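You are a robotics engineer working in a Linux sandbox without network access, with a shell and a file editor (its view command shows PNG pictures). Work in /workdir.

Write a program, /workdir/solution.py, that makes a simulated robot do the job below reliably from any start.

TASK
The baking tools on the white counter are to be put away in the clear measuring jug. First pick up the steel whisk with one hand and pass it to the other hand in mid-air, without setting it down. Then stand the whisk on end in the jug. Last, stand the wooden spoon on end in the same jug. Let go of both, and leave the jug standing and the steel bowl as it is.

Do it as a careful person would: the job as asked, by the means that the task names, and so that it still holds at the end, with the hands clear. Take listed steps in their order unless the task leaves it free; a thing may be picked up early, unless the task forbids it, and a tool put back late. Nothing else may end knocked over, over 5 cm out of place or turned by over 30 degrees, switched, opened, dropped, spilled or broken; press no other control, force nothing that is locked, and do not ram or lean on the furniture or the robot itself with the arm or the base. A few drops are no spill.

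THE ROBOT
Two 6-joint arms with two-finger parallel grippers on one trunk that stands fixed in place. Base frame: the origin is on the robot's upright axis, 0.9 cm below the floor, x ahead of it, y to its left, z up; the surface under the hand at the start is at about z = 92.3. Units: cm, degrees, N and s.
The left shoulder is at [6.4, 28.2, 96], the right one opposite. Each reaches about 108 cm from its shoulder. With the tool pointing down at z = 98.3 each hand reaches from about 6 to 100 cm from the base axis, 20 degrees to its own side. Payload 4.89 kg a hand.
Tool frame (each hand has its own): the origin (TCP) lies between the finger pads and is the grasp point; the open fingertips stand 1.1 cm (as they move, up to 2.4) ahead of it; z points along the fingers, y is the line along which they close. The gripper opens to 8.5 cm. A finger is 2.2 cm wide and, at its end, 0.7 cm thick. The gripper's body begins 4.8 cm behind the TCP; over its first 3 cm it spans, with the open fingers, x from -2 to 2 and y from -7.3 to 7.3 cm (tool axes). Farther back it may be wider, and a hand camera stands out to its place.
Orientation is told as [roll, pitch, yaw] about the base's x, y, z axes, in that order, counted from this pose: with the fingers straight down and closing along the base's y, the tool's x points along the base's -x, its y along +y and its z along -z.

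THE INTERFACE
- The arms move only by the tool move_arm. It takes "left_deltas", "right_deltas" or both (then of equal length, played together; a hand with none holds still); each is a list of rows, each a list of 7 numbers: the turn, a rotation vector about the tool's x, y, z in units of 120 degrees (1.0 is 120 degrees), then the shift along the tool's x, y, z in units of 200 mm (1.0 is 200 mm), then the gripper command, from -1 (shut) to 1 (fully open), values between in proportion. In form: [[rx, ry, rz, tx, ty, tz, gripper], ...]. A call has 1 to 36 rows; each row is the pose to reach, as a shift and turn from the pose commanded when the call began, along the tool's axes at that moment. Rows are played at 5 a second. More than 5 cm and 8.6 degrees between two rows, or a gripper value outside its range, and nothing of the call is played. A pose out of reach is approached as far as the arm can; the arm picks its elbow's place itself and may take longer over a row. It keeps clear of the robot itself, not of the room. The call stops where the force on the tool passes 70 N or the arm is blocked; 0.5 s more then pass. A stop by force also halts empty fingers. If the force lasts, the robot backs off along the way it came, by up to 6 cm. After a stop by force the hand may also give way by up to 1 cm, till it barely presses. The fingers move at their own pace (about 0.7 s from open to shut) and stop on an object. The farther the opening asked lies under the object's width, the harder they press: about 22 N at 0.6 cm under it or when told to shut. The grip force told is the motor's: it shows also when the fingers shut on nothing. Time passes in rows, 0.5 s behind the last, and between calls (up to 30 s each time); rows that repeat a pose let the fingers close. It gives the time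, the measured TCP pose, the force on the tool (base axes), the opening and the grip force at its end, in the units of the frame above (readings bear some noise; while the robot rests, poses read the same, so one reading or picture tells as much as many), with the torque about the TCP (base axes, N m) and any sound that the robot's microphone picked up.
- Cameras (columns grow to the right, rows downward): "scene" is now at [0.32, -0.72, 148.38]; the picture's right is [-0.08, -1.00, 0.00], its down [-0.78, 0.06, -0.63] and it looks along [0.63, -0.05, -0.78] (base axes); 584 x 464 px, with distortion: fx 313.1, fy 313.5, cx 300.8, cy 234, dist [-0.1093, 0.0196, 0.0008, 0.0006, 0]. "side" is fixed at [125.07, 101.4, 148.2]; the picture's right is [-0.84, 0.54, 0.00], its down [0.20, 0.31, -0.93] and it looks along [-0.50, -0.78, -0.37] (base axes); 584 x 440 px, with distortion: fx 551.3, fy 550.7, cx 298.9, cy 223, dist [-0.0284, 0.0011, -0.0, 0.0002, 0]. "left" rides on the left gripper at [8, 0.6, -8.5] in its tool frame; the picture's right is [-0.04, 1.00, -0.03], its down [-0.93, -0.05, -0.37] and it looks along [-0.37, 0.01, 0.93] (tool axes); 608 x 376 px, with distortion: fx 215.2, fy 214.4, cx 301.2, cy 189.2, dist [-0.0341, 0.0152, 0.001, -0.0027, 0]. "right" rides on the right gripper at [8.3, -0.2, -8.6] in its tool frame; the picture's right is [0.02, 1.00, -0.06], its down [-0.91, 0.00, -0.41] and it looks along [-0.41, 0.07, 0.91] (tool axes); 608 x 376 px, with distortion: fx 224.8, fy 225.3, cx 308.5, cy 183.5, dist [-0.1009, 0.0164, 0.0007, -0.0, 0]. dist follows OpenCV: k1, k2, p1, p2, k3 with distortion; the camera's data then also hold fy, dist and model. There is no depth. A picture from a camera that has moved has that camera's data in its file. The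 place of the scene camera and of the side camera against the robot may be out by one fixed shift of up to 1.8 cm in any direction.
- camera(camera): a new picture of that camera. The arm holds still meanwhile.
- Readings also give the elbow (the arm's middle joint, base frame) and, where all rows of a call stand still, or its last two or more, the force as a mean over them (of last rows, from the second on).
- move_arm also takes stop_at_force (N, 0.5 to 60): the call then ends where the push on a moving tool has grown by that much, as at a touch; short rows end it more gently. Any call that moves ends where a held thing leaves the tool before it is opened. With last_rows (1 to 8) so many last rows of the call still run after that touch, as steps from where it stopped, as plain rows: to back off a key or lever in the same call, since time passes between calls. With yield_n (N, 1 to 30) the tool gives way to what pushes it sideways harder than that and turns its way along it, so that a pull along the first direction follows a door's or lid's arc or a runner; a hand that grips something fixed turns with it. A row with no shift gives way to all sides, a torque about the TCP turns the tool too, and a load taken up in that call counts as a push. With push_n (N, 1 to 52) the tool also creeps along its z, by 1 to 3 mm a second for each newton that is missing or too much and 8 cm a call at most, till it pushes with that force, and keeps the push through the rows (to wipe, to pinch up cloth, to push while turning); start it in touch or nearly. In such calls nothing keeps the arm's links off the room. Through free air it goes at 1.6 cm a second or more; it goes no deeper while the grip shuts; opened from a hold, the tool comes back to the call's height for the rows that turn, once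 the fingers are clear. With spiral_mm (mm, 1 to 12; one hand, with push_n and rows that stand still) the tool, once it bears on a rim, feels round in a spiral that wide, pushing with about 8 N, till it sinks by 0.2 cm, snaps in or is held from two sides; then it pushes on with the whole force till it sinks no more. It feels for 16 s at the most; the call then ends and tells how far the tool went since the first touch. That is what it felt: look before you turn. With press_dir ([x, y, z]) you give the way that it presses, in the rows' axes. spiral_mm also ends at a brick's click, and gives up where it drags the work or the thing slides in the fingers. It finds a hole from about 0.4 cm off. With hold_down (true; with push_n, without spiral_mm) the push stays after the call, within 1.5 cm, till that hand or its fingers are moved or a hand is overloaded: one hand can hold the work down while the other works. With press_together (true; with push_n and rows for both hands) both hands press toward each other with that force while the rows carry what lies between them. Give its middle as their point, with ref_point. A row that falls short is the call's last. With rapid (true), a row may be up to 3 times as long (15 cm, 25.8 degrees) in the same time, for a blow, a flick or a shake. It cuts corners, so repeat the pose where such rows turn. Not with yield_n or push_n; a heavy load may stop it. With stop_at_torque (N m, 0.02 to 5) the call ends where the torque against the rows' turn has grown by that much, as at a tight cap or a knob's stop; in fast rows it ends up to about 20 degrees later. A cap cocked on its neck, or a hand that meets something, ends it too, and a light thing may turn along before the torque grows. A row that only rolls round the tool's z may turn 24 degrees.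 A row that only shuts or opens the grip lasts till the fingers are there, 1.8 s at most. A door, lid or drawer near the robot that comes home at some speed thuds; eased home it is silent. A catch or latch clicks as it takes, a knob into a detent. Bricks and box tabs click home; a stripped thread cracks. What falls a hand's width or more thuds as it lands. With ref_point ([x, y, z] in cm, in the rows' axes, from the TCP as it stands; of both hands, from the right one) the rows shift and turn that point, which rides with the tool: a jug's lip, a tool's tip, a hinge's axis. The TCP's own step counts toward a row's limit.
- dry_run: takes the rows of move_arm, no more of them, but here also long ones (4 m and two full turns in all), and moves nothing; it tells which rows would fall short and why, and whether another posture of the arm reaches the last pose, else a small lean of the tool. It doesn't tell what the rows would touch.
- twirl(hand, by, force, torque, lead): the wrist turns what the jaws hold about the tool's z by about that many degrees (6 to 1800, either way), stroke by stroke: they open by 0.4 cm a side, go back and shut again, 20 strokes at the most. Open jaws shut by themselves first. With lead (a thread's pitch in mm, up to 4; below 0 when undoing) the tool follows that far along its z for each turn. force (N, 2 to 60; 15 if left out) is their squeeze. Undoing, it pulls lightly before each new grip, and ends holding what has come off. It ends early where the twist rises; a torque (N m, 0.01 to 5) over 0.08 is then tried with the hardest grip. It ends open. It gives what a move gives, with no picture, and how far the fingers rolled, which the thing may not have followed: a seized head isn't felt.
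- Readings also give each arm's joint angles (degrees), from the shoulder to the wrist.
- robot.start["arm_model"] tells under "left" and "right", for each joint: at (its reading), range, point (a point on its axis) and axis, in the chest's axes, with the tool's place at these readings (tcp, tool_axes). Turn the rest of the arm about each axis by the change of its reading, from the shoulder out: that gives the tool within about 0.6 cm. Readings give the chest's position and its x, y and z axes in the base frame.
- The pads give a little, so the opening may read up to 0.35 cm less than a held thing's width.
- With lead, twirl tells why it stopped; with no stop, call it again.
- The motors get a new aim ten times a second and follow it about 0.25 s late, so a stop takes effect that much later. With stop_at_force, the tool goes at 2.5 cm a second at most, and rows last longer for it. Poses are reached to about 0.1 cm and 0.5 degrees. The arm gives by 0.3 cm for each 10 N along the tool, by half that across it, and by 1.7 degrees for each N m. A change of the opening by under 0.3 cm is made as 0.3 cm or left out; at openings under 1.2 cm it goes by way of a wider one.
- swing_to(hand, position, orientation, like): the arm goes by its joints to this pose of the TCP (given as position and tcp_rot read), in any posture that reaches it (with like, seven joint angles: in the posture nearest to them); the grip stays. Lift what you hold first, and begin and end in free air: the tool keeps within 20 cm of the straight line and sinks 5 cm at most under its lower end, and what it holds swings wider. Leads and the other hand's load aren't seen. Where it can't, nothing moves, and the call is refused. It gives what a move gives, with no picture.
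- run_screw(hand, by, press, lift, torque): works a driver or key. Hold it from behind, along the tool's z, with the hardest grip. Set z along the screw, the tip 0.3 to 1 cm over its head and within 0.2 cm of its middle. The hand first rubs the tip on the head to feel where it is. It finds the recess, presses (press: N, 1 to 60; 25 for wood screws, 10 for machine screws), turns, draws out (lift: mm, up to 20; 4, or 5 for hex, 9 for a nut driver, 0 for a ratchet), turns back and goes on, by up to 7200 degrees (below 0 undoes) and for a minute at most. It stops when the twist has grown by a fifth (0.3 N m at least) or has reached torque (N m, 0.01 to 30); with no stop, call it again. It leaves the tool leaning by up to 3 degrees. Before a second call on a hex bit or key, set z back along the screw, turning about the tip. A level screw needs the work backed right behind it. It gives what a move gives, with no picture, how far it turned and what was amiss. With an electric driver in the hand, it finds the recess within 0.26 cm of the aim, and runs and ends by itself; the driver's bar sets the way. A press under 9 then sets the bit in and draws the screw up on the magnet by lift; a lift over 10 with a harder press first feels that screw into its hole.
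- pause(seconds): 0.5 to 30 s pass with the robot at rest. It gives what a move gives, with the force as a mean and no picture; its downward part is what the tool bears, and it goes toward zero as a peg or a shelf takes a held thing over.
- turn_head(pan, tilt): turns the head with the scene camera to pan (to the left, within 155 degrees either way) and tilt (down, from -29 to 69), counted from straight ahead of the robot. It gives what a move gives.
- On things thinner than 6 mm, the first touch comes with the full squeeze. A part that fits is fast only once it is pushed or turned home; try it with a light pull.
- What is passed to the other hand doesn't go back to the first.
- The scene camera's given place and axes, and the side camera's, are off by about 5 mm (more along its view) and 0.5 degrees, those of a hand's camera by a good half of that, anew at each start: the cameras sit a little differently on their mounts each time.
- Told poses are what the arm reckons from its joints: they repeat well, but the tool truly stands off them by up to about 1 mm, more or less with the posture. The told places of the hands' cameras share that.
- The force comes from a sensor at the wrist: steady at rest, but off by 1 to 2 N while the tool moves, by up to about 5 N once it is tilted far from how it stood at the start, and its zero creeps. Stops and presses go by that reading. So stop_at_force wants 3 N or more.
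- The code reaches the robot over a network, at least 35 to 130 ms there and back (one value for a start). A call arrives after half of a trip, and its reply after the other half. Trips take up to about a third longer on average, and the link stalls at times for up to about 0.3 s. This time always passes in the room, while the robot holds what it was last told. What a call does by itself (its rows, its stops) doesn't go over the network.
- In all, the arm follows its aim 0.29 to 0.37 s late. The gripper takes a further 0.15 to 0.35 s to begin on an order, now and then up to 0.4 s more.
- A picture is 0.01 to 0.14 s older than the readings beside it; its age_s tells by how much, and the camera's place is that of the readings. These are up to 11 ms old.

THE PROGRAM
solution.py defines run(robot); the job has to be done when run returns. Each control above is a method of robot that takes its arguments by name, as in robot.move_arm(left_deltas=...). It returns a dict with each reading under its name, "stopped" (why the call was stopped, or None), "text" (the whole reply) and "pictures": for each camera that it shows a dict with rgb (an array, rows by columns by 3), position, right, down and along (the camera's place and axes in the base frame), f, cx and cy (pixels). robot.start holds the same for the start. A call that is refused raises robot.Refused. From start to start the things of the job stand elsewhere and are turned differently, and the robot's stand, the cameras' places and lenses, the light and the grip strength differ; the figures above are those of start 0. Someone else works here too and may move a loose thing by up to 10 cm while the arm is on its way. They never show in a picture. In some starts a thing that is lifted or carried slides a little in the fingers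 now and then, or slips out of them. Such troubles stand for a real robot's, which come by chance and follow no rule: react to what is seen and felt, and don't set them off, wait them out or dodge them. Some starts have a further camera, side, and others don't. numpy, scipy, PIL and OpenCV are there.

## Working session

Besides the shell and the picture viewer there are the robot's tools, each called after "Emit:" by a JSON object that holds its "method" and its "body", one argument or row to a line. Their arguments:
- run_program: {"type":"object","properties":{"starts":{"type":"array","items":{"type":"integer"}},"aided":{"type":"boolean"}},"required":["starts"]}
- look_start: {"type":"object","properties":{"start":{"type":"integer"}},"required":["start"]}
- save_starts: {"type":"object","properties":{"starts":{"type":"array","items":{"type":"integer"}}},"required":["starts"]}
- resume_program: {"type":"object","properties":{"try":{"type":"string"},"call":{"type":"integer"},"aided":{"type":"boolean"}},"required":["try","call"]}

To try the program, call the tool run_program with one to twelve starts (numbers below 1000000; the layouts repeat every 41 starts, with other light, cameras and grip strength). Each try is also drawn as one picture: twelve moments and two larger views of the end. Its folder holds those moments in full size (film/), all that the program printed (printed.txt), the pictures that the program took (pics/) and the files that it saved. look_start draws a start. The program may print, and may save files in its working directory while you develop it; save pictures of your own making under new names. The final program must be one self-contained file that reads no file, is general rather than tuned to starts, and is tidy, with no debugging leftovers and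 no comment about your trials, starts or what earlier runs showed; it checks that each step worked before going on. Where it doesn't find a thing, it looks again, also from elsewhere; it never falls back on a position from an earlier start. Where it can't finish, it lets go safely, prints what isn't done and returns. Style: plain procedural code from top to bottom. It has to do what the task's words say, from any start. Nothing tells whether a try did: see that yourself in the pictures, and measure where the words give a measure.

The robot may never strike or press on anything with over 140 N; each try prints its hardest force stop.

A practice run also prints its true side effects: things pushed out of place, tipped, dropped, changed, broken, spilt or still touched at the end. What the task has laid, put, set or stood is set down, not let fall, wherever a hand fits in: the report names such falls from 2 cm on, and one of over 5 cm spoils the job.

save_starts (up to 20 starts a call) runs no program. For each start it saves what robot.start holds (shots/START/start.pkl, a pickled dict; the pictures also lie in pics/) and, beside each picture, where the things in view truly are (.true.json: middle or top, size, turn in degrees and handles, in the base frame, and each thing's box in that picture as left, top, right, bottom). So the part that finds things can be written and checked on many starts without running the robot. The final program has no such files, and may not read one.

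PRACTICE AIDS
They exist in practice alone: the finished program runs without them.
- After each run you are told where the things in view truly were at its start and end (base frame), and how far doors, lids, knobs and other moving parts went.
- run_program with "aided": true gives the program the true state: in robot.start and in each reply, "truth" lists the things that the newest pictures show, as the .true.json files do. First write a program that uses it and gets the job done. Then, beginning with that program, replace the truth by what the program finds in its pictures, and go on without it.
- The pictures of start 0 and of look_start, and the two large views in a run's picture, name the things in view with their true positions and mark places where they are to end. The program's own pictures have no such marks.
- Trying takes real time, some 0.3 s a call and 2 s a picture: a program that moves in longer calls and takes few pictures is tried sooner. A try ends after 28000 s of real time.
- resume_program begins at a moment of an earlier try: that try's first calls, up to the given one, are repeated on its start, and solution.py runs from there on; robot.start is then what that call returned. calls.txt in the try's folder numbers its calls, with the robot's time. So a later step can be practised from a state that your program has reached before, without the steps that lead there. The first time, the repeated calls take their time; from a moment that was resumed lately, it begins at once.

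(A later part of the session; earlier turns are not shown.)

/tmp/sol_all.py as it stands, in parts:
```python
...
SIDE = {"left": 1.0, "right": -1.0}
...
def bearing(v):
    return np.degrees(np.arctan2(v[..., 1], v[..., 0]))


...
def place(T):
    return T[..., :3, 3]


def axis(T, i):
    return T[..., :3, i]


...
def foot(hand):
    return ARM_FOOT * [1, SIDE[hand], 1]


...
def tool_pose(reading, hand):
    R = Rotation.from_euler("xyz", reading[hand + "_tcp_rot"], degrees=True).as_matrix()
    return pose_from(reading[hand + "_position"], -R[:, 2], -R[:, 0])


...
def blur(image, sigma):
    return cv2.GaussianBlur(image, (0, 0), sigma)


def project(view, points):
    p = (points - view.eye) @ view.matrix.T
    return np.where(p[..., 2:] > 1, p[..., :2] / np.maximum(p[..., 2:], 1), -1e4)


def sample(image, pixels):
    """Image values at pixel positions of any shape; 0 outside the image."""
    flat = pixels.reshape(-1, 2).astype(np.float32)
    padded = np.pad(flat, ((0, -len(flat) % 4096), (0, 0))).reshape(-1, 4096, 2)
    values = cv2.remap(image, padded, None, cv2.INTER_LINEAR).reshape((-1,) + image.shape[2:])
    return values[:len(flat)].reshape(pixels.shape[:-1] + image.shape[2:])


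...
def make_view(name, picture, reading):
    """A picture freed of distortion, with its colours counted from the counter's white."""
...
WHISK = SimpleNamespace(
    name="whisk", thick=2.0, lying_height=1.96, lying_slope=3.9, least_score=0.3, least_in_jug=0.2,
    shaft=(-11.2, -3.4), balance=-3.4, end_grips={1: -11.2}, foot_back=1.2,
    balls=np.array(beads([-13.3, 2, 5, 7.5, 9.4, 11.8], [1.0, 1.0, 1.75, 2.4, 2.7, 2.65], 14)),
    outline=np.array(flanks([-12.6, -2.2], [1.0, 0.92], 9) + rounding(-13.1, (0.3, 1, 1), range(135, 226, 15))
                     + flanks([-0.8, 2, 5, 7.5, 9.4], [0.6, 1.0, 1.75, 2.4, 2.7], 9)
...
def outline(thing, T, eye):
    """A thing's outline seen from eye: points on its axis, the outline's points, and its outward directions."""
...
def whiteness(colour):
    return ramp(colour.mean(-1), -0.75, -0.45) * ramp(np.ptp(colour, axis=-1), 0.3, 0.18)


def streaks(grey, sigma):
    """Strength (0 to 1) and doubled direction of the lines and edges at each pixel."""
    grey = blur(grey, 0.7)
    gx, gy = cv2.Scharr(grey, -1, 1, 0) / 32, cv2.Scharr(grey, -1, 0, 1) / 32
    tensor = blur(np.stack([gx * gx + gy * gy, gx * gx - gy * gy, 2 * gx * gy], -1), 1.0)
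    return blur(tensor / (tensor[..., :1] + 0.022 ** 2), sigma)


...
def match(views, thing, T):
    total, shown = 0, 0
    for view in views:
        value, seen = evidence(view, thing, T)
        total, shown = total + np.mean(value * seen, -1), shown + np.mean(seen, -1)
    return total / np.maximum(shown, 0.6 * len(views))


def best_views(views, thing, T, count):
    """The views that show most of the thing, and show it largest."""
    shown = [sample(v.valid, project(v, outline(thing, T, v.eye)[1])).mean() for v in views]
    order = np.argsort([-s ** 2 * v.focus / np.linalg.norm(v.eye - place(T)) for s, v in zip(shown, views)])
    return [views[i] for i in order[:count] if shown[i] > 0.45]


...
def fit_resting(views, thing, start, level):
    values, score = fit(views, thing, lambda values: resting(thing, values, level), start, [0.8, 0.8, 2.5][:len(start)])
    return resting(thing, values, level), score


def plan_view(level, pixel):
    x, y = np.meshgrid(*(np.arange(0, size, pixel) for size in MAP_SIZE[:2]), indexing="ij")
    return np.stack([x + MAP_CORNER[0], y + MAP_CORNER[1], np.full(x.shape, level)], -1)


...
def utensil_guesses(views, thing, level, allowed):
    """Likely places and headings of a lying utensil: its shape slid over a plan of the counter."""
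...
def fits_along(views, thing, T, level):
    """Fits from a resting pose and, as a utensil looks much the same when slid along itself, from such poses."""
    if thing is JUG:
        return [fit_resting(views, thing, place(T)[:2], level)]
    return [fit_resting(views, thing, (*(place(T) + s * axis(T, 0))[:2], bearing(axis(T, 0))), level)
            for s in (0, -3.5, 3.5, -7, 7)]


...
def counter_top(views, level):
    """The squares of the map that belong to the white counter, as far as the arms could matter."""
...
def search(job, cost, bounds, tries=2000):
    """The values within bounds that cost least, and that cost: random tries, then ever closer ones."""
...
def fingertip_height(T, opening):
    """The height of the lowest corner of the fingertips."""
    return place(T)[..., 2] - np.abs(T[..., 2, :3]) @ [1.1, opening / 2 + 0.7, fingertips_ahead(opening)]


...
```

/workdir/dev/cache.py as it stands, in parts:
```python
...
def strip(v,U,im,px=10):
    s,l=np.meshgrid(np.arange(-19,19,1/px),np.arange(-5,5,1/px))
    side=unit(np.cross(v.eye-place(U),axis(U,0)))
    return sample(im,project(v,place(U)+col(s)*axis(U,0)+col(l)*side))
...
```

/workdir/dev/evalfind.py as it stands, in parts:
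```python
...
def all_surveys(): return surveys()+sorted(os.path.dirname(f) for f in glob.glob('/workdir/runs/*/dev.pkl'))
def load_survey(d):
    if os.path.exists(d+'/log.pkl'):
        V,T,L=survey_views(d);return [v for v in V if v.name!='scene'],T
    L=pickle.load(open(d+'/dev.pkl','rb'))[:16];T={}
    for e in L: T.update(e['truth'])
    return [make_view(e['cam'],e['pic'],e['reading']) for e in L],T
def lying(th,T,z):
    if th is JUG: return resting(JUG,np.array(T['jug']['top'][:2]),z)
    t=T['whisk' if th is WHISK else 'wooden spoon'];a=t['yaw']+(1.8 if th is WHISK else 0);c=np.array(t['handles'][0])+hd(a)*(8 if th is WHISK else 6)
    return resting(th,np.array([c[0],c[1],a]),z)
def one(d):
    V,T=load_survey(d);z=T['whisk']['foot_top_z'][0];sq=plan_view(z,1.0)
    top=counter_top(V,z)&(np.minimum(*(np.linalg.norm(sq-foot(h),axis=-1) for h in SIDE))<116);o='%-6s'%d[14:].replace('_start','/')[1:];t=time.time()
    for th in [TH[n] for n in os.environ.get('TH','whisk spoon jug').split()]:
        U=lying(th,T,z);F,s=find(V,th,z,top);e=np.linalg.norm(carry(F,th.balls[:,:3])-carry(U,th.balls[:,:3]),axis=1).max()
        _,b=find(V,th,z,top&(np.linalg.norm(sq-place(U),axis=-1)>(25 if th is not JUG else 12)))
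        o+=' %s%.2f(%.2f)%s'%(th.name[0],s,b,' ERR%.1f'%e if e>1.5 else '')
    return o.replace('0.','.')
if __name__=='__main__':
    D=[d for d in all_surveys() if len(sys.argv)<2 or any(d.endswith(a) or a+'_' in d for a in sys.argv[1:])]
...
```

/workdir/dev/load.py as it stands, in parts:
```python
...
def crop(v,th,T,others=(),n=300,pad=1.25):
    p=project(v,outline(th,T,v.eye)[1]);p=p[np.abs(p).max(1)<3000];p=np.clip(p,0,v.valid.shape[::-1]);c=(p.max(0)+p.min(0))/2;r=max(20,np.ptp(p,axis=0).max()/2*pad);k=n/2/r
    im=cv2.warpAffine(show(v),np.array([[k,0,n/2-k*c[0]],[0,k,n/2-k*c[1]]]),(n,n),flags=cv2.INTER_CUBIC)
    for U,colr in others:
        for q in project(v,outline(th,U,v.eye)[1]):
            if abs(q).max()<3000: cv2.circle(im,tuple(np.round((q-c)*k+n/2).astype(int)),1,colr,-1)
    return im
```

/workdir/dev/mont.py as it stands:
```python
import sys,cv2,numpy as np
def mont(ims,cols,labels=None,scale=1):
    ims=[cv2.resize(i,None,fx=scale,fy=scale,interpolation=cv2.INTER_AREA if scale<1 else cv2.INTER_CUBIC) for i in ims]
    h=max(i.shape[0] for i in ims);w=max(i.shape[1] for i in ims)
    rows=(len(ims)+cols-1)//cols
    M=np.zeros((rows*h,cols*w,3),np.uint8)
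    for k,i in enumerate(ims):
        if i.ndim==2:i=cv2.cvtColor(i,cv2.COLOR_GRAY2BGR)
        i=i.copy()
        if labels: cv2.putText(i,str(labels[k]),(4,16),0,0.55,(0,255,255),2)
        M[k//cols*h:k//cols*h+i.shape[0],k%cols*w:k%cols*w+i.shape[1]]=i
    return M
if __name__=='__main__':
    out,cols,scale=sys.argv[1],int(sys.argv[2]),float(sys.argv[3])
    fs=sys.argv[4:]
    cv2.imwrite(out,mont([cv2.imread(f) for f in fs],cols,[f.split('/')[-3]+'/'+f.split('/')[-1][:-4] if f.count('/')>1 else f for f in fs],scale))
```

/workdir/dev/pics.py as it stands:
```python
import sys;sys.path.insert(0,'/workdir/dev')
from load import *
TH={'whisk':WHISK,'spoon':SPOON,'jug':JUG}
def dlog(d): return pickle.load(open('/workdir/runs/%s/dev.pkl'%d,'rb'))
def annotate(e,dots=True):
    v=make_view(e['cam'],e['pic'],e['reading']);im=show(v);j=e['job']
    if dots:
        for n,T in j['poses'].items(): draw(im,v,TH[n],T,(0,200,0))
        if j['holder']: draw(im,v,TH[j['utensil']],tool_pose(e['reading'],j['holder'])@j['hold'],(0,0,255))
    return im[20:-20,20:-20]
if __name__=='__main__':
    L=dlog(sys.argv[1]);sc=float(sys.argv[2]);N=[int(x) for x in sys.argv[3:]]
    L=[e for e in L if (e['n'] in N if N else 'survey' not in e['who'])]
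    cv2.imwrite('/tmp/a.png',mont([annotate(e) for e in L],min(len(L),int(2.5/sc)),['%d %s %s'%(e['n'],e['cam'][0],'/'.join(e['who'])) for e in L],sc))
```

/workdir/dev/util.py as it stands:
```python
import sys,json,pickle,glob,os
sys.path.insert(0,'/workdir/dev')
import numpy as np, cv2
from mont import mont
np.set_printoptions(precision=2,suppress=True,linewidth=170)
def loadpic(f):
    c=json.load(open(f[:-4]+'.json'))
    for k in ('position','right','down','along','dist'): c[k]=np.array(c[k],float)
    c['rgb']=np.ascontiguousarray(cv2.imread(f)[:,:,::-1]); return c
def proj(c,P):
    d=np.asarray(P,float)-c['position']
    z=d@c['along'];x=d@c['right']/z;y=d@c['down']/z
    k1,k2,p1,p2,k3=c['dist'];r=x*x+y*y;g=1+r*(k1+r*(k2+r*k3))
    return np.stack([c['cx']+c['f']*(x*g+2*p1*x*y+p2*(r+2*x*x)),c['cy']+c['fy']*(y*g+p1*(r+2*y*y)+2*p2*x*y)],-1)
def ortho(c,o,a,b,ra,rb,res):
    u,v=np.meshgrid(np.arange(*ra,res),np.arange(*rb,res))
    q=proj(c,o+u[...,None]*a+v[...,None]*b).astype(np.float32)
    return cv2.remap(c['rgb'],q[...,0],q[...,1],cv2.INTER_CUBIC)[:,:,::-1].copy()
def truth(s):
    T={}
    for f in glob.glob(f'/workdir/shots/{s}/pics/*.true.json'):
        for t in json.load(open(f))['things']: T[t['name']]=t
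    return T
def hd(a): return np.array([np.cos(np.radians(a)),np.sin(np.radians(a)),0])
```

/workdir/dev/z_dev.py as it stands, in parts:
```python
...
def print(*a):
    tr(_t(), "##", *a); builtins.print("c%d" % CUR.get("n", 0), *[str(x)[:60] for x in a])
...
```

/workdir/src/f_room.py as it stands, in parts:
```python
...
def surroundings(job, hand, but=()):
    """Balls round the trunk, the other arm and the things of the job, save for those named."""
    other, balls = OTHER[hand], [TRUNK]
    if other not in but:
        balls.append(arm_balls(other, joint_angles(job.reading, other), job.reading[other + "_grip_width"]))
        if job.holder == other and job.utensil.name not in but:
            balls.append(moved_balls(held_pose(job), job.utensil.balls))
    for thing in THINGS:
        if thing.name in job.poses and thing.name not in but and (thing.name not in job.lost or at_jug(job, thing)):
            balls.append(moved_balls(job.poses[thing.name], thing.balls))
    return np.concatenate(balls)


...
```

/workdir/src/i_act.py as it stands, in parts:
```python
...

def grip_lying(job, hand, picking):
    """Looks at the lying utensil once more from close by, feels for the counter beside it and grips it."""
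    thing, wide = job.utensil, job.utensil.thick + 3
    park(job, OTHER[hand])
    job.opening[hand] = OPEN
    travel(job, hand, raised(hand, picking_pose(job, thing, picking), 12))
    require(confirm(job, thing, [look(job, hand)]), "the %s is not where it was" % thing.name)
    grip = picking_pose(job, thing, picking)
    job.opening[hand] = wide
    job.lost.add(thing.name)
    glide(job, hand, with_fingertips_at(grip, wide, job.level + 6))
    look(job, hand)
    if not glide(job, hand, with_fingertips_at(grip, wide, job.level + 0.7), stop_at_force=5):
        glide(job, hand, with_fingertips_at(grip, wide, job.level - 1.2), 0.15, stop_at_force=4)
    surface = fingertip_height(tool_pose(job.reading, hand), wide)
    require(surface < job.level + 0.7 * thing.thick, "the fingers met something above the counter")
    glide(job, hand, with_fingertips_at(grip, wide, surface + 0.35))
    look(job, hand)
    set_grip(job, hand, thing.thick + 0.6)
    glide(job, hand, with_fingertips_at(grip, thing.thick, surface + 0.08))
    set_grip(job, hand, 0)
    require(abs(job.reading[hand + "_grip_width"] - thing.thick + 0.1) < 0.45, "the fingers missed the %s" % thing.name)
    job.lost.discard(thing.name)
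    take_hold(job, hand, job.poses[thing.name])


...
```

View /tmp/a.png

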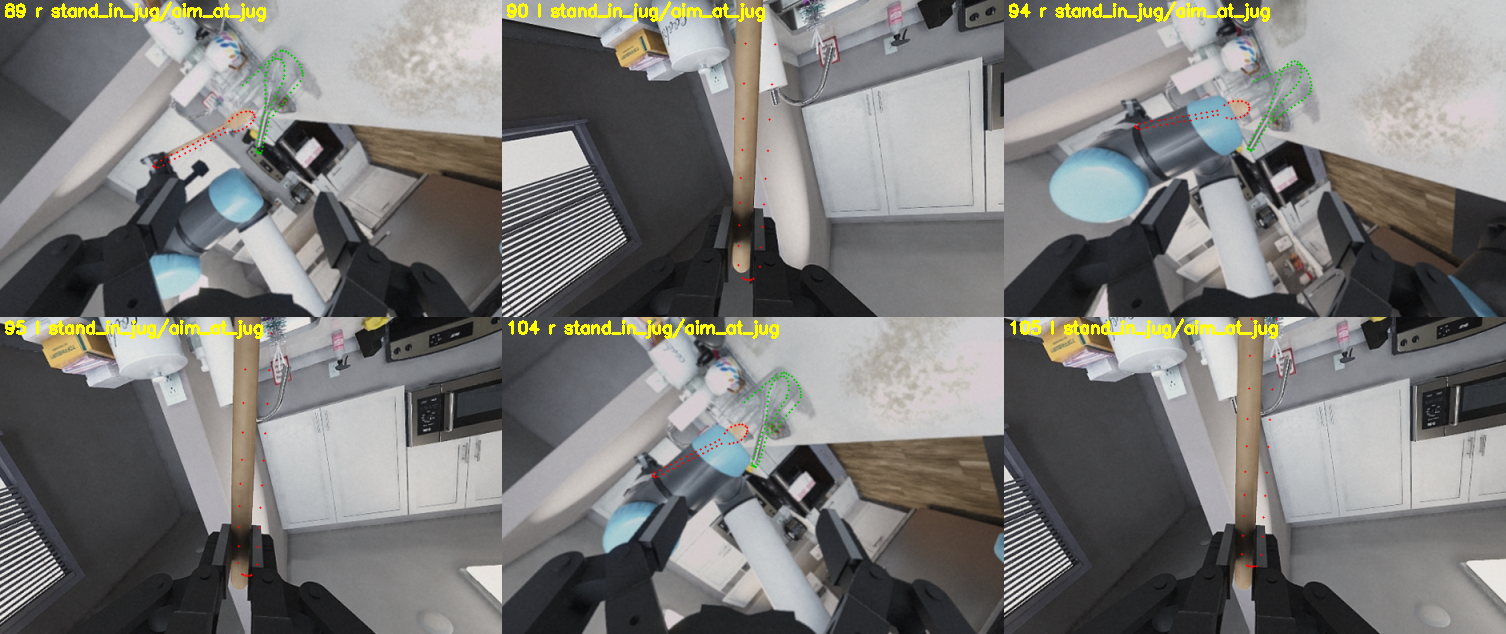

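```bash
cd /workdir && for s in 2 33 37; do echo == $s; grep -E "plan |##|put_away/glide|slip|left the|leaves|row [0-9]+ : ." runs/011_start$s/trace.txt | cut -c1-200; done; cat /tmp/bash_jobs.1000/65c8f0dfc5d0/stdout
```

```text
== 2
[33 c34 cpu12] plan whisk right end 1 slant 44 [-3.4 -3.8 -1.2 -0.1] cost 2.2
[68 c47 cpu13] r put_away/glide 7 [77.2 -3.4 101.9] F [-0.2 -0.4 -1.3] w 8.51 2.0 
[136 c74 cpu17] plan spoon right end 1 slant None [-12.6 23.2 -18.2 0.4] cost 7.5
[164 c87 cpu17] r put_away/glide 7 [99.1 -20.4 101.7] F [-0.3 -1.8 -0.8] w 8.51 0.0 row 6 : the held thing left the tool 
[164 c87 cpu17] ## Trouble: the spoon slipped out of the fingers
[212 c127 cpu30] plan spoon right end -1 slant 55 [-6.8 32.2 -18. 0.6] cost 8.1
[246 c139 cpu30] ## Trouble: the fingers missed the spoon
[261 c146 cpu33] plan spoon right end -1 slant 55 [-8.6 30.5 -20. 0.7] cost 9.7
[287 c158 cpu33] r put_away/glide 7 [98.7 -17.4 102.4] F [0.5 -1.1 -1.1] w 8.51 1.21 
[289 c159 cpu34] r pass_over/travel 17 [92.9 -24.9 102.7] F [1.1 -1.7 -0.3] w 8.51 0.0 row 6 : the held thing left the tool 
[289 c159 cpu34] ## Trouble: the spoon slipped out of the fingers
[302 c165 cpu37] plan spoon right end -1 slant 60 [-2.3 30.1 -3.9 0.3] cost 4.2
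[328 c177 cpu37] r put_away/glide 7 [94.7 -19. 102.2] F [0.3 -1.7 -1.] w 8.51 1.17 
[359 c188 cpu38] l aim_at_jug/travel 23 [89.9 3.8 133.5] F [1.6 0.8 1.3] w 0.0 3.72 row 19 : the held thing left the tool ['heard: thud, thud']
[359 c188 cpu38] ## Trouble: the spoon slipped out of the fingers
[371 c194 cpu41] plan spoon right end 1 slant None [-12.5 26.6 4.9 0.8] cost 6.4
[404 c208 cpu42] r put_away/glide 7 [82.7 3.7 102.2] F [-0.6 -0.6 -0.3] w 8.47 1.23 
[465 c232 cpu46] ## Done: the whisk stands in the jug.
[465 c232 cpu46] ## Done: the spoon stands in the jug.
== 33
[33 c34 cpu12] plan whisk right end 1 slant 40 [-3.4 -5.2 1.1 0.6] cost 1.8
[70 c47 cpu13] r put_away/glide 7 [49.9 -15.9 101.8] F [-0.1 0.1 0.] w 8.51 2.01 
[100 c59 cpu14] l aim_at_jug/travel 17 [77.1 -5.1 120.4] F [0.5 1.5 1.5] w 0.0 4.52 row 4 : the held thing left the tool ['heard: thud']
[100 c59 cpu14] ## Trouble: the whisk slipped out of the fingers
[113 c65 cpu15] plan whisk left end 1 slant None [-9.1 2.5 -7.9 0.4] cost 4.4
[139 c78 cpu16] l put_away/glide 7 [72. -2.5 101.9] F [-0.1 0. -1.] w 2.05 8.51 
[181 c95 cpu20] plan spoon right end -1 slant 58 [-0.5 13.5 0.4 0.3] cost 4.0
[209 c108 cpu21] r put_away/glide 7 [82.3 -0.5 101.9] F [0.3 -0.1 -1.1] w 8.51 1.1 
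[238 c119 cpu22] l aim_at_jug/travel 21 [91.3 4.2 129.4] F [0.8 1.2 0.7] w 0.0 3.8 row 16 : the held thing left the tool ['heard: thud']
[238 c119 cpu22] ## Trouble: the spoon slipped out of the fingers
[250 c125 cpu25] plan spoon right end -1 slant 53 [-3.2 27.3 0.2 0.3] cost 5.3
[279 c138 cpu25] r put_away/glide 7 [85.5 6.4 101.9] F [0.3 0.2 -1.5] w 8.51 1.18 
[311 c149 cpu27] l aim_at_jug/travel 24 [95.6 11.2 132.6] F [0.6 0.7 0.6] w 0.0 3.72 row 22 : the held thing left the tool ['heard: thud, thud']
[311 c149 cpu27] ## Trouble: the spoon slipped out of the fingers
[323 c155 cpu29] plan spoon right end -1 slant 62 [-13. 45. -11.3 0.8] cost 10.5
[354 c168 cpu30] r put_away/glide 7 [92.5 5.6 101.9] F [0.1 0.3 -1.5] w 8.51 1.29 
[431 c197 cpu33] ## Done: the whisk stands in the jug.
[431 c197 cpu33] ## Done: the spoon stands in the jug.
== 37
[34 c34 cpu12] plan whisk left end 1 slant 40 [-3.4 -4.2 1. 1.] cost 1.7
[71 c47 cpu13] l put_away/glide 7 [61.2 4. 102.5] F [0.7 0.1 -0.8] w 2.0 8.52 
[133 c73 cpu20] plan spoon right end -1 slant 43 [0.2 7.3 0.2 1.] cost 4.0
[163 c86 cpu20] r put_away/glide 7 [65.7 -16.7 102.7] F [-0.8 0.4 0.] w 8.52 1.12 
[195 c98 cpu21] l aim_at_jug/travel 17 [73.6 8.8 113.4] F [0.3 -1.3 0.5] w 0.0 3.72 row 5 : the held thing left the tool 
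[195 c98 cpu21] ## Trouble: the spoon slipped out of the fingers
[206 c104 cpu26] plan spoon left end -1 slant None [3.9 -11.5 -1.3 -0.3] cost 4.4
[232 c116 cpu26] l put_away/glide 7 [71.8 -2.7 102.7] F [0.8 -0.5 -0.7] w 1.12 3.72 
[281 c135 cpu29] ## Done: the whisk stands in the jug.
[281 c135 cpu29] ## Done: the spoon stands in the jug.
```

```bash
cd /workdir && python3 - <<'E'
import glob,re
for f in sorted(glob.glob('runs/01*/trace.txt')):
    o=f[5:-10].replace('_start','/')
    for l in open(f):
        m=re.search(r'plan (\w)\w+ (\w)\w+ end (\S+) slant (\S+)',l)
        if m: o+='\n    %s%s%s%s'%(m[1],m[2],m[3],'d' if m[4]=='None' else 'p')
        m=re.search(r'\] (l|r) (put_away/glide|pass_over/set_grip|aim_at_jug/travel|stand_in_jug/glide) .* w (\S+) (\S+)',l)
        if m:
            w=float(m[3 if m[1]=='l' else 4])
            if w<3: o+=' %s%.2f'%(m[2][1],w)
    print(' |'.join(x.strip() for x in o.split('\n') if not x.strip().startswith('w') or '0.00' in x))
E
cat /tmp/bash_jobs.1000/65c8f0dfc5d0/stdout
```

```text
010/0 |sl-1d u1.09 i1.09 i1.09 t1.09 t1.09 t1.09
010/1
010/10 |sr-1p u1.11 a1.08 i1.08 i1.08 i1.08 t1.08 t1.08 t1.08
010/11 |sl-1d u1.06 i1.06 i1.06 t1.06 t1.06 t1.06
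010/18 |wr1p u0.00 |sr-1d u1.08 i0.00 |sr-1d u0.00 |sr-1p u1.17 a1.08 i1.08 t1.08 t1.08 t1.08
010/2
010/3 |sr-1p u1.12 a1.08 i1.08 t1.08 t1.08 t1.08
010/4 |sr-1p u1.16 a1.13 i1.07 t1.07 t1.07 t1.07
010/6 |sr-1p u1.10 a1.06 i1.06 t1.06 t1.06 t1.06
010/7
010/8 |sl-1d u1.08 i1.08 i1.05 t1.05 t1.05 t1.05
010/9 |sr-1p u1.11 a1.07 i1.07 i1.07 t1.07 t1.07 t1.07
011/1 |sr1p u1.12 a1.12 i1.12 t1.12 t1.12 t1.12
011/16
011/2 |sr1d u0.00 |sr-1p |sr-1p u1.21 |sr-1p u1.17 a1.08 i0.00 |sr1d u1.23 i1.23 i1.23 i1.23 t1.23 t1.23 t1.23
011/21 |sl1d u1.25 i1.25 i1.25 i1.25 i1.25 i1.25 i1.25 t1.25 t1.25 i1.25 i1.25 i1.25 i1.25 i1.25 i1.25 i1.25 t1.25 t1.25 t1.25 |sl1d u1.29 i1.29 i1.29 t1.29 t1.25 t1.25 i1.25 i1.25 t1.25 t1.25 t1.25
011/23
011/30 |sr1p u1.12 a1.12 i1.12 t1.12 t1.12 t1.12
011/31 |sr1d u1.25 i1.25 i1.25 t1.25 t1.25 t1.25
011/33 |wr1p u2.01 a2.05 i0.00 |sr-1p u1.10 a1.10 i0.00 |sr-1p u1.18 a1.06 i0.00 |sr-1p u1.29 a1.06 i1.06 i1.06 t1.06 t1.06 t1.06
011/35
011/37 |sr-1p u1.12 a1.20 i0.00 |sl-1d u1.12 i1.12 i1.08 t1.08 t1.08 t1.08
011/40 |sr-1p u1.12 a1.00 i1.00 t1.00 t1.00 t1.00
011/7 |sr-1p u1.12 a1.09 i1.09 i1.09 t1.09 t1.09 t1.09
```

View /workdir/runs/011_start33/film.png

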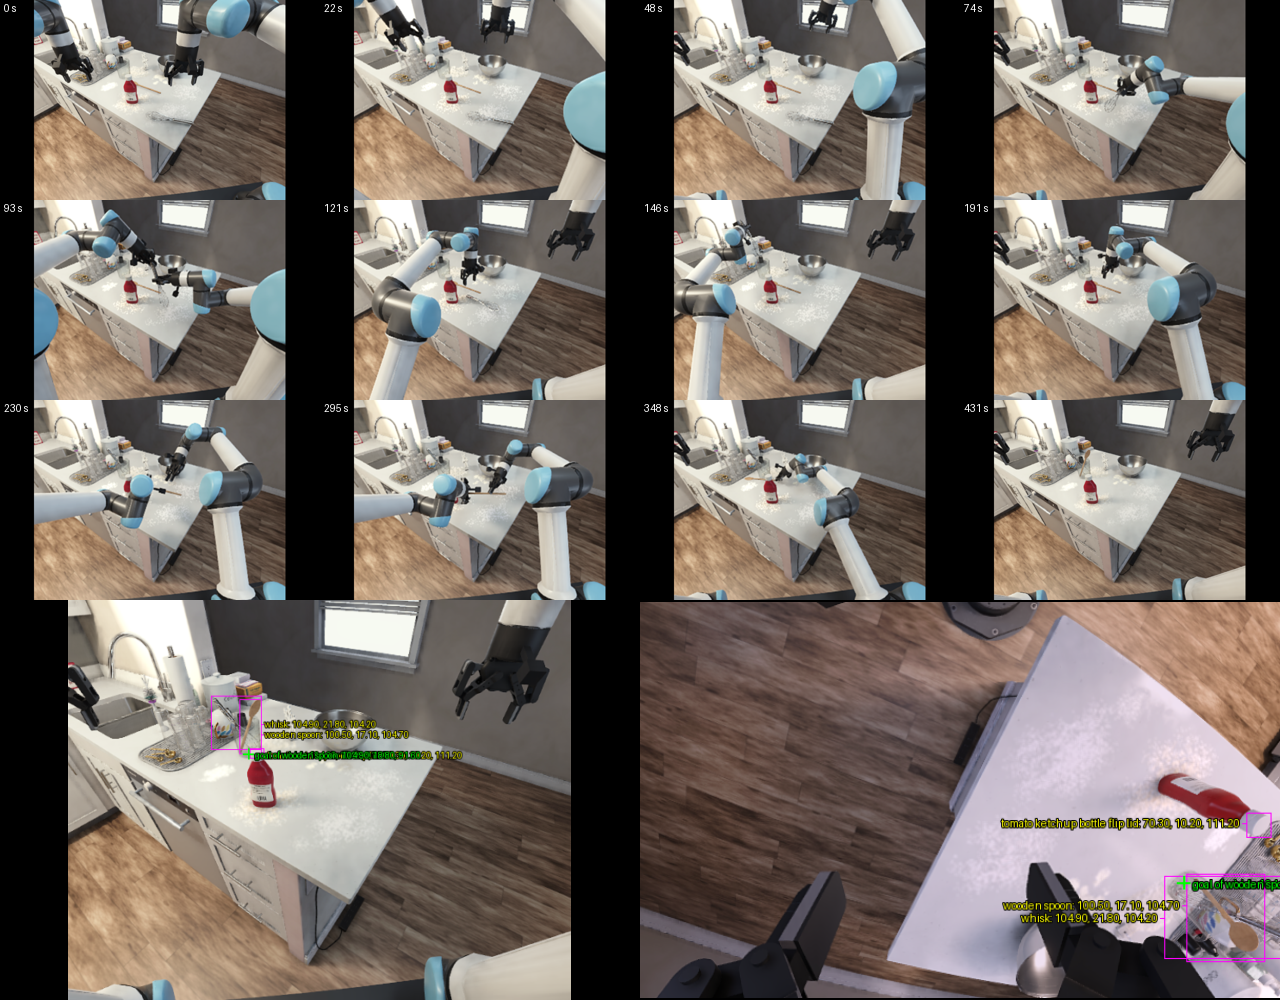

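```bash
cd /workdir && cat > /tmp/t.py <<'E'
import sys;sys.path.insert(0,'/workdir/dev')
from pics import *
cv2.setNumThreads(1)
for d in sorted(glob.glob('/workdir/runs/011*/dev.pkl')):
    L=pickle.load(open(d,'rb'));z0=[e['truth']['whisk']['foot_top_z'][0] for e in L if 'whisk' in e['truth']][0];o=d[23:-8]+' lev%+.1f'%(L[-1]['job']['level']-z0)
    for e in L:
        if 'grip_lying' not in e['who']: continue
        th=TH[e['job']['utensil']];h=fingertip_height(tool_pose(e['reading'],e['cam']),e['reading'][e['cam']+'_grip_width'])-z0;v=make_view(e['cam'],e['pic'],e['reading'])
        lev=e['job']['level'] if h>2 else h+z0-0.35
        (T,s),*R=fits_along([v],th,e['job']['poses'][th.name],lev);r=max([s_ for U,s_ in R if np.linalg.norm(place(U-T))>2.5],default=0)
        t=e['truth'].get('whisk' if th is WHISK else 'wooden spoon');err=T[:3,:3].T@(place(T)-(8 if th is WHISK else 6)*axis(T,0)-t['handles'][0]) if t else np.zeros(3)
        o+=('\n   %s'%th.name[0] if h>9 else ' |')+(' h%.2f'%(h-.35) if h<2 else '')+' %.2f(%.2f) %.1f %.1f'%(s,r,err[0],err[1])
    print(o.replace('0.','.'))
E
OMP_NUM_THREADS=1 python3 /tmp/t.py
```

```text
1 lev+.1
   w .61(.27) -.7 .2 | .64(.41) -.3 .2 | h-.00 .66(.28) -.9 .1
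   s .98(.60) .3 -.2 | .99(.82) .3 -.2 | h.03 .00(.75) .3 -.2
16 lev-.2
2 lev+.3
   w .66(.25) .1 .3 | .75(.50) .0 .3 | h-.11 .67(.53) .2 .2
   s .67(.43) .4 .0 | .73(.63) .4 -.0 | h-.16 .85(.69) .2 -.3
   s .68(.33) .1 -.2 | .75(.49) .1 -.2 | h-.06 .84(.59) .5 -.1
   s .68(.32) .2 -.0 | .72(.50) .3 -.1 | h-.25 .82(.65) .4 -.2
   s .72(.48) .3 -.2 | .78(.45) .3 -.2 | h-.08 .90(.58) .4 -.2
   s .74(.50) .2 -.1 | .78(.61) .3 -.1 | h-.16 .80(.68) .1 -.1
21 lev+.7
   w .77(.41) .7 .0 | .58(.41) .9 .1 | h-.03 .71(.51) .2 .2
   s .75(.52) .3 .4 | .73(.53) .7 .4 | h-.06 .66(.50) -.1 .3
   s .77(.56) .1 .4 | .68(.52) .4 .4 | h-.08 .61(.51) .1 .4
23 lev+.0
30 lev+.2
   w .74(.41) -.3 -.4 | .67(.39) -.1 -.4 | h-.02 .62(.48) -.1 -.5
   s .95(.62) .3 -.2 | .95(.64) .3 -.2 | h-.01 .82(.60) -.4 -.5
31 lev+.0
   w .70(.47) -.2 .0 | .72(.35) -.2 .0 | h.02 .75(.49) -.2 .1
   s .97(.64) .1 .0 | .98(.81) .1 .0 | h.02 .92(.78) -.1 -.0
33 lev+.3
   w .61(.47) -.1 .2 | .66(.49) .2 .0 | h-.05 .72(.23) -.1 -.0
   w .60(.36) -.2 .5 | .63(.37) -.5 .7 | h-.09 .47(.00) -.4 .4
   s .91(.60) .4 .1 | .94(.65) .3 .0 | h-.04 .78(.57) .3 -.0
   s .89(.50) .3 -.0 | .91(.65) .3 .0 | h-.02 .87(.72) .2 -.1
   s .85(.44) .1 .1 | .90(.55) .1 .1 | h-.10 .95(.66) .1 .0
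37 lev+.1
   w .75(.44) -.2 .4 | .67(.45) -.2 .2 | h-.00 .61(.43) -1.1 .2
   s .97(.51) .3 -.1 | .98(.60) .5 -.1 | h.09 .92(.59) .4 -.2
   s .96(.54) .2 -.1 | .95(.70) .5 -.2 | h.03 .00(.00) .2 -.1
40 lev-.2
   w .74(.52) -.3 .3 | .72(.38) -.3 .2 | h.04 .58(.38) -1.0 .4
   s .80(.50) .1 .1 | .83(.54) .1 .1 | h.01 .00(.54) .1 .1
7 lev+.3
   w .72(.50) -.3 .4 | .72(.43) -.1 .4 | h.14 .00(.00) -.3 .4
   s .93(.55) .7 -.3 | .96(.60) .7 -.2 | h.08 .00(.59) .7 -.3
```

```bash
cat /tmp/bash_jobs.1000/65c8f0dfc5d0/stdout; tail -4 /tmp/bash_jobs.1000/65c8f0dfc5d0/stderr
```

```text
06/41  w.48(.31) s.76(.26) j.77(.39) | 06/42  w.54(.37) s.50(.22) j.65(.38) | 06/43  w.44(.35) s.48(.13) j.77(.37) | 06/44  w.47(.36) s.74(.22) j.67(.32)
06/45  w.48(.34) s.82(.27) j.57(.38) | 06/46  w.54(.25) s.77(.25) j.66(.38) | 06/47  w.59(.36) s.72(.16) j.68(.27) | 06/48  w.54(.32) s.80(.26) j.80(.31)
06/49  w.47(.29) s.91(.30) j.69(.34) | 06/50  w.53(.29) s.73(.25) j.76(.25) | 06/51  w.49(.33) s.78(.21) j.79(.38) | 06/52  w.57(.33) s.87(.28) j.71(.33)
07/53  w.41(.30) s.65(.23) j.64(.32) | 07/54  w.46(.38) s.69(.24) j.57(.28) | 07/55  w.55(.27) s.78(.24) j.82(.36) | 07/56  w.51(.28) s.83(.31) j.81(.30)
05/57  w.38(.35) s.75(.22) j.46(.34) | 07/58  w.41(.32) s.79(.19) j.76(.34) | 07/59  w.49(.40) s.79(.21) j.55(.33) | 07/60  w.45(.22) s.71(.24) j.74(.34)
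07/61  w.51(.31) s.79(.20) j.59(.38) | 05/62  w.48(.22) s.75(.23) j.65(.31) | 07/63  w.47(.40) s.58(.25) j.60(.39) | 07/65  w.54(.31) s.73(.17) j.73(.30)
08/66  w.51(.23) s.80(.25) j.78(.35) | 08/67  w.50(.22) s.67(.23) j.66(.30) | 08/68  w.42(.28) s.56(.18) j.71(.37) | 08/69  w.43(.32) s.86(.24) j.73(.41)
08/70  w.52(.31) s.85(.24) j.81(.37) | 08/71  w.46(.34) s.75(.16) j.73(.42) | 08/73  w.41(.25) s.86(.31) j.77(.35) | 08/74  w.51(.34) s.84(.23) j.62(.35)
08/75  w.55(.31) s.72(.22) j.72(.33) | 08/77  w.64(.23) s.71(.26) j.80(.35) | 08/79  w.48(.37) s.83(.27) j.66(.37) | 08/80  w.54(.29) s.92(.25) j.73(.40)
07/83  w.53(.23) s.77(.23) j.75(.46) | 09/13  w.43(.40) s.91(.23) j.70(.30) | 09/18  w.48(.38) s.80(.22) j.54(.38) | 09/5   w.52(.31) s.60(.24) j.68(.35)
10/0   w.45(.32) s.72(.22) j.74(.37) | 10/1   w.57(.25) s.96(.32) j.74(.39) | 10/10  w.52(.31) s.83(.29) j.72(.30) | 10/11  w.58(.26) s.89(.24) j.66(.35)
10/18  w.44(.38) s.80(.20) j.55(.35) | 10/2   w.45(.33) s.39(.18) j.73(.35) | 10/3   w.50(.33) s.89(.22) j.69(.36) | 10/4   w.56(.38) s.56(.23) j.65(.35)
10/6   w.61(.34) s.92(.23) j.71(.39) | 10/8   w.47(.26) s.76(.26) j.62(.30) | 10/9   w.49(.29) s.82(.23) j.71(.31) | 11/1   w.57(.24) s.96(.32) j.76(.27)
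11/16  w.42(.30) s.60(.29) j.53(.33) | 11/2   w.44(.33) s.39(.15) j.73(.34) | 11/21  w.53(.30) s.57(.16) j.62(.35) | 11/23  w.57(.57) ERR101.8 s.80(.25) j.77(.41)
11/30  w.44(.29) s.89(.27) j.70(.36) | 11/31  w.46(.32) s.86(.20) j.74(.30) | 11/33  w.48(.29) s.72(.25) j.69(.30) | 11/37  w.52(.23) s.89(.19) j.76(.34)
11/40  w.46(.30) s.69(.20) j.70(.45) | 11/7   w.52(.31) s.80(.23) j.68(.33)

real	12m9.838s
user	23m42.555s
sys	0m2.718s
```

```bash
cd /workdir && cat > dev/cands.py <<'E'
import sys;sys.path.insert(0,'/workdir/dev')
from evalfind import *
def one(d):
    V,T=load_survey(d);z=T['whisk']['foot_top_z'][0];sq=plan_view(z,1.0)
    top=counter_top(V,z)&(np.minimum(*(np.linalg.norm(sq-foot(h),axis=-1) for h in SIDE))<116);U=lying(WHISK,T,z)
    F=[(*fit_resting(V,WHISK,g,z),i//2) for i,g in enumerate(utensil_guesses(V,WHISK,z,top))]
    rank=min([r for P,s,r in F if np.linalg.norm(place(P-U))<6 and axis(P,0)@axis(U,0)>0.97],default=99)
    F=[(*fit_resting(V,WHISK,(*place(U)[:2],bearing(axis(U,0))),z),rank)]+sorted([f for f in F if np.linalg.norm(place(f[0]-U))>10],key=lambda f:-f[1])[:3]
    W=[blur(whiteness(v.colour).astype(np.float32),1) for v in V];S=[streaks(v.grey,1)[...,0] for v in V];out=[]
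    for P,s,r in F:
        f=[]
        for v,w,st in zip(V,W,S):
            c,e,o=outline(WHISK,P,v.eye);p=project(v,e+1.6*o);seen=sample(v.valid,p)
            if seen.mean()>0.7: f.append([(sample(w,p)*seen).sum()/seen.sum(),(sample(w*(1-st),p)*seen).sum()/seen.sum(),match([v],WHISK,P)])
        f=np.array(f).reshape(-1,3);b=best_views(V,WHISK,P,1)
        out.append(dict(d=d[15:].replace('_start','/'),s=s,rank=r,f=f,im=crop(b[0],WHISK,P,[(P,(0,0,255))],n=150) if b else None))
    return out
if __name__=='__main__':
    with Pool(2) as p: R=p.map(one,all_surveys(),1)
    pickle.dump(R,open('/tmp/cands.pkl','wb'))
E
time OMP_NUM_THREADS=1 python3 dev/cands.py; cat > /tmp/t.py <<'E'
import sys;sys.path.insert(0,'/workdir/dev')
from util import *
R=pickle.load(open('/tmp/cands.pkl','rb'));T=[r[0] for r in R];F=sorted([c for r in R for c in r[1:] if len(c['f'])],key=lambda c:-c['s'])
print('rank',np.bincount([min(c['rank'],9) for c in T]))
for n,f in dict(s=lambda c:c['s'],n=lambda c:len(c['f']),white=lambda c:np.median(c['f'][:,0]),plain=lambda c:np.median(c['f'][:,1]),plainmean=lambda c:np.mean(c['f'][:,1]),all=lambda c:c['f'][:,2].mean(),prod=lambda c:c['s']*np.mean(c['f'][:,1])).items():
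    print(n,np.sort([f(c) for c in T])[[0,1,2,5,33,-1]],np.sort([f(c) for c in F[:100]])[[0,50,-10,-3,-2,-1]])
cv2.imwrite('/tmp/a.png',mont([c['im'] for c in F[:30]],10,['%.2f %.2f n%d'%(c['s'],np.median(c['f'][:,1]),len(c['f'])) for c in F[:30]]))
E
python3 /tmp/t.py
```

```text
rank [60  1  1]
s [0.37 0.4  0.4  0.41 0.5  0.63] [0.25 0.29 0.34 0.36 0.37 0.54]
n [ 4  6  6  6 10 16] [ 1  9 14 16 16 16]
white [0.84 0.86 0.86 0.93 1.   1.  ] [0.43 0.57 0.99 1.   1.   1.  ]
plain [0.59 0.59 0.59 0.62 0.74 0.86] [0.26 0.46 0.84 0.88 0.9  0.91]
plainmean [0.57 0.58 0.61 0.64 0.74 0.87] [0.26 0.48 0.84 0.88 0.88 0.89]
all [0.3  0.31 0.32 0.35 0.45 0.6 ] [0.2  0.32 0.36 0.4  0.4  0.56]
prod [0.21 0.26 0.26 0.28 0.37 0.51] [0.08 0.14 0.25 0.3  0.3  0.3 ]
real	2m52.746s
user	5m38.707s
sys	0m2.921s
```

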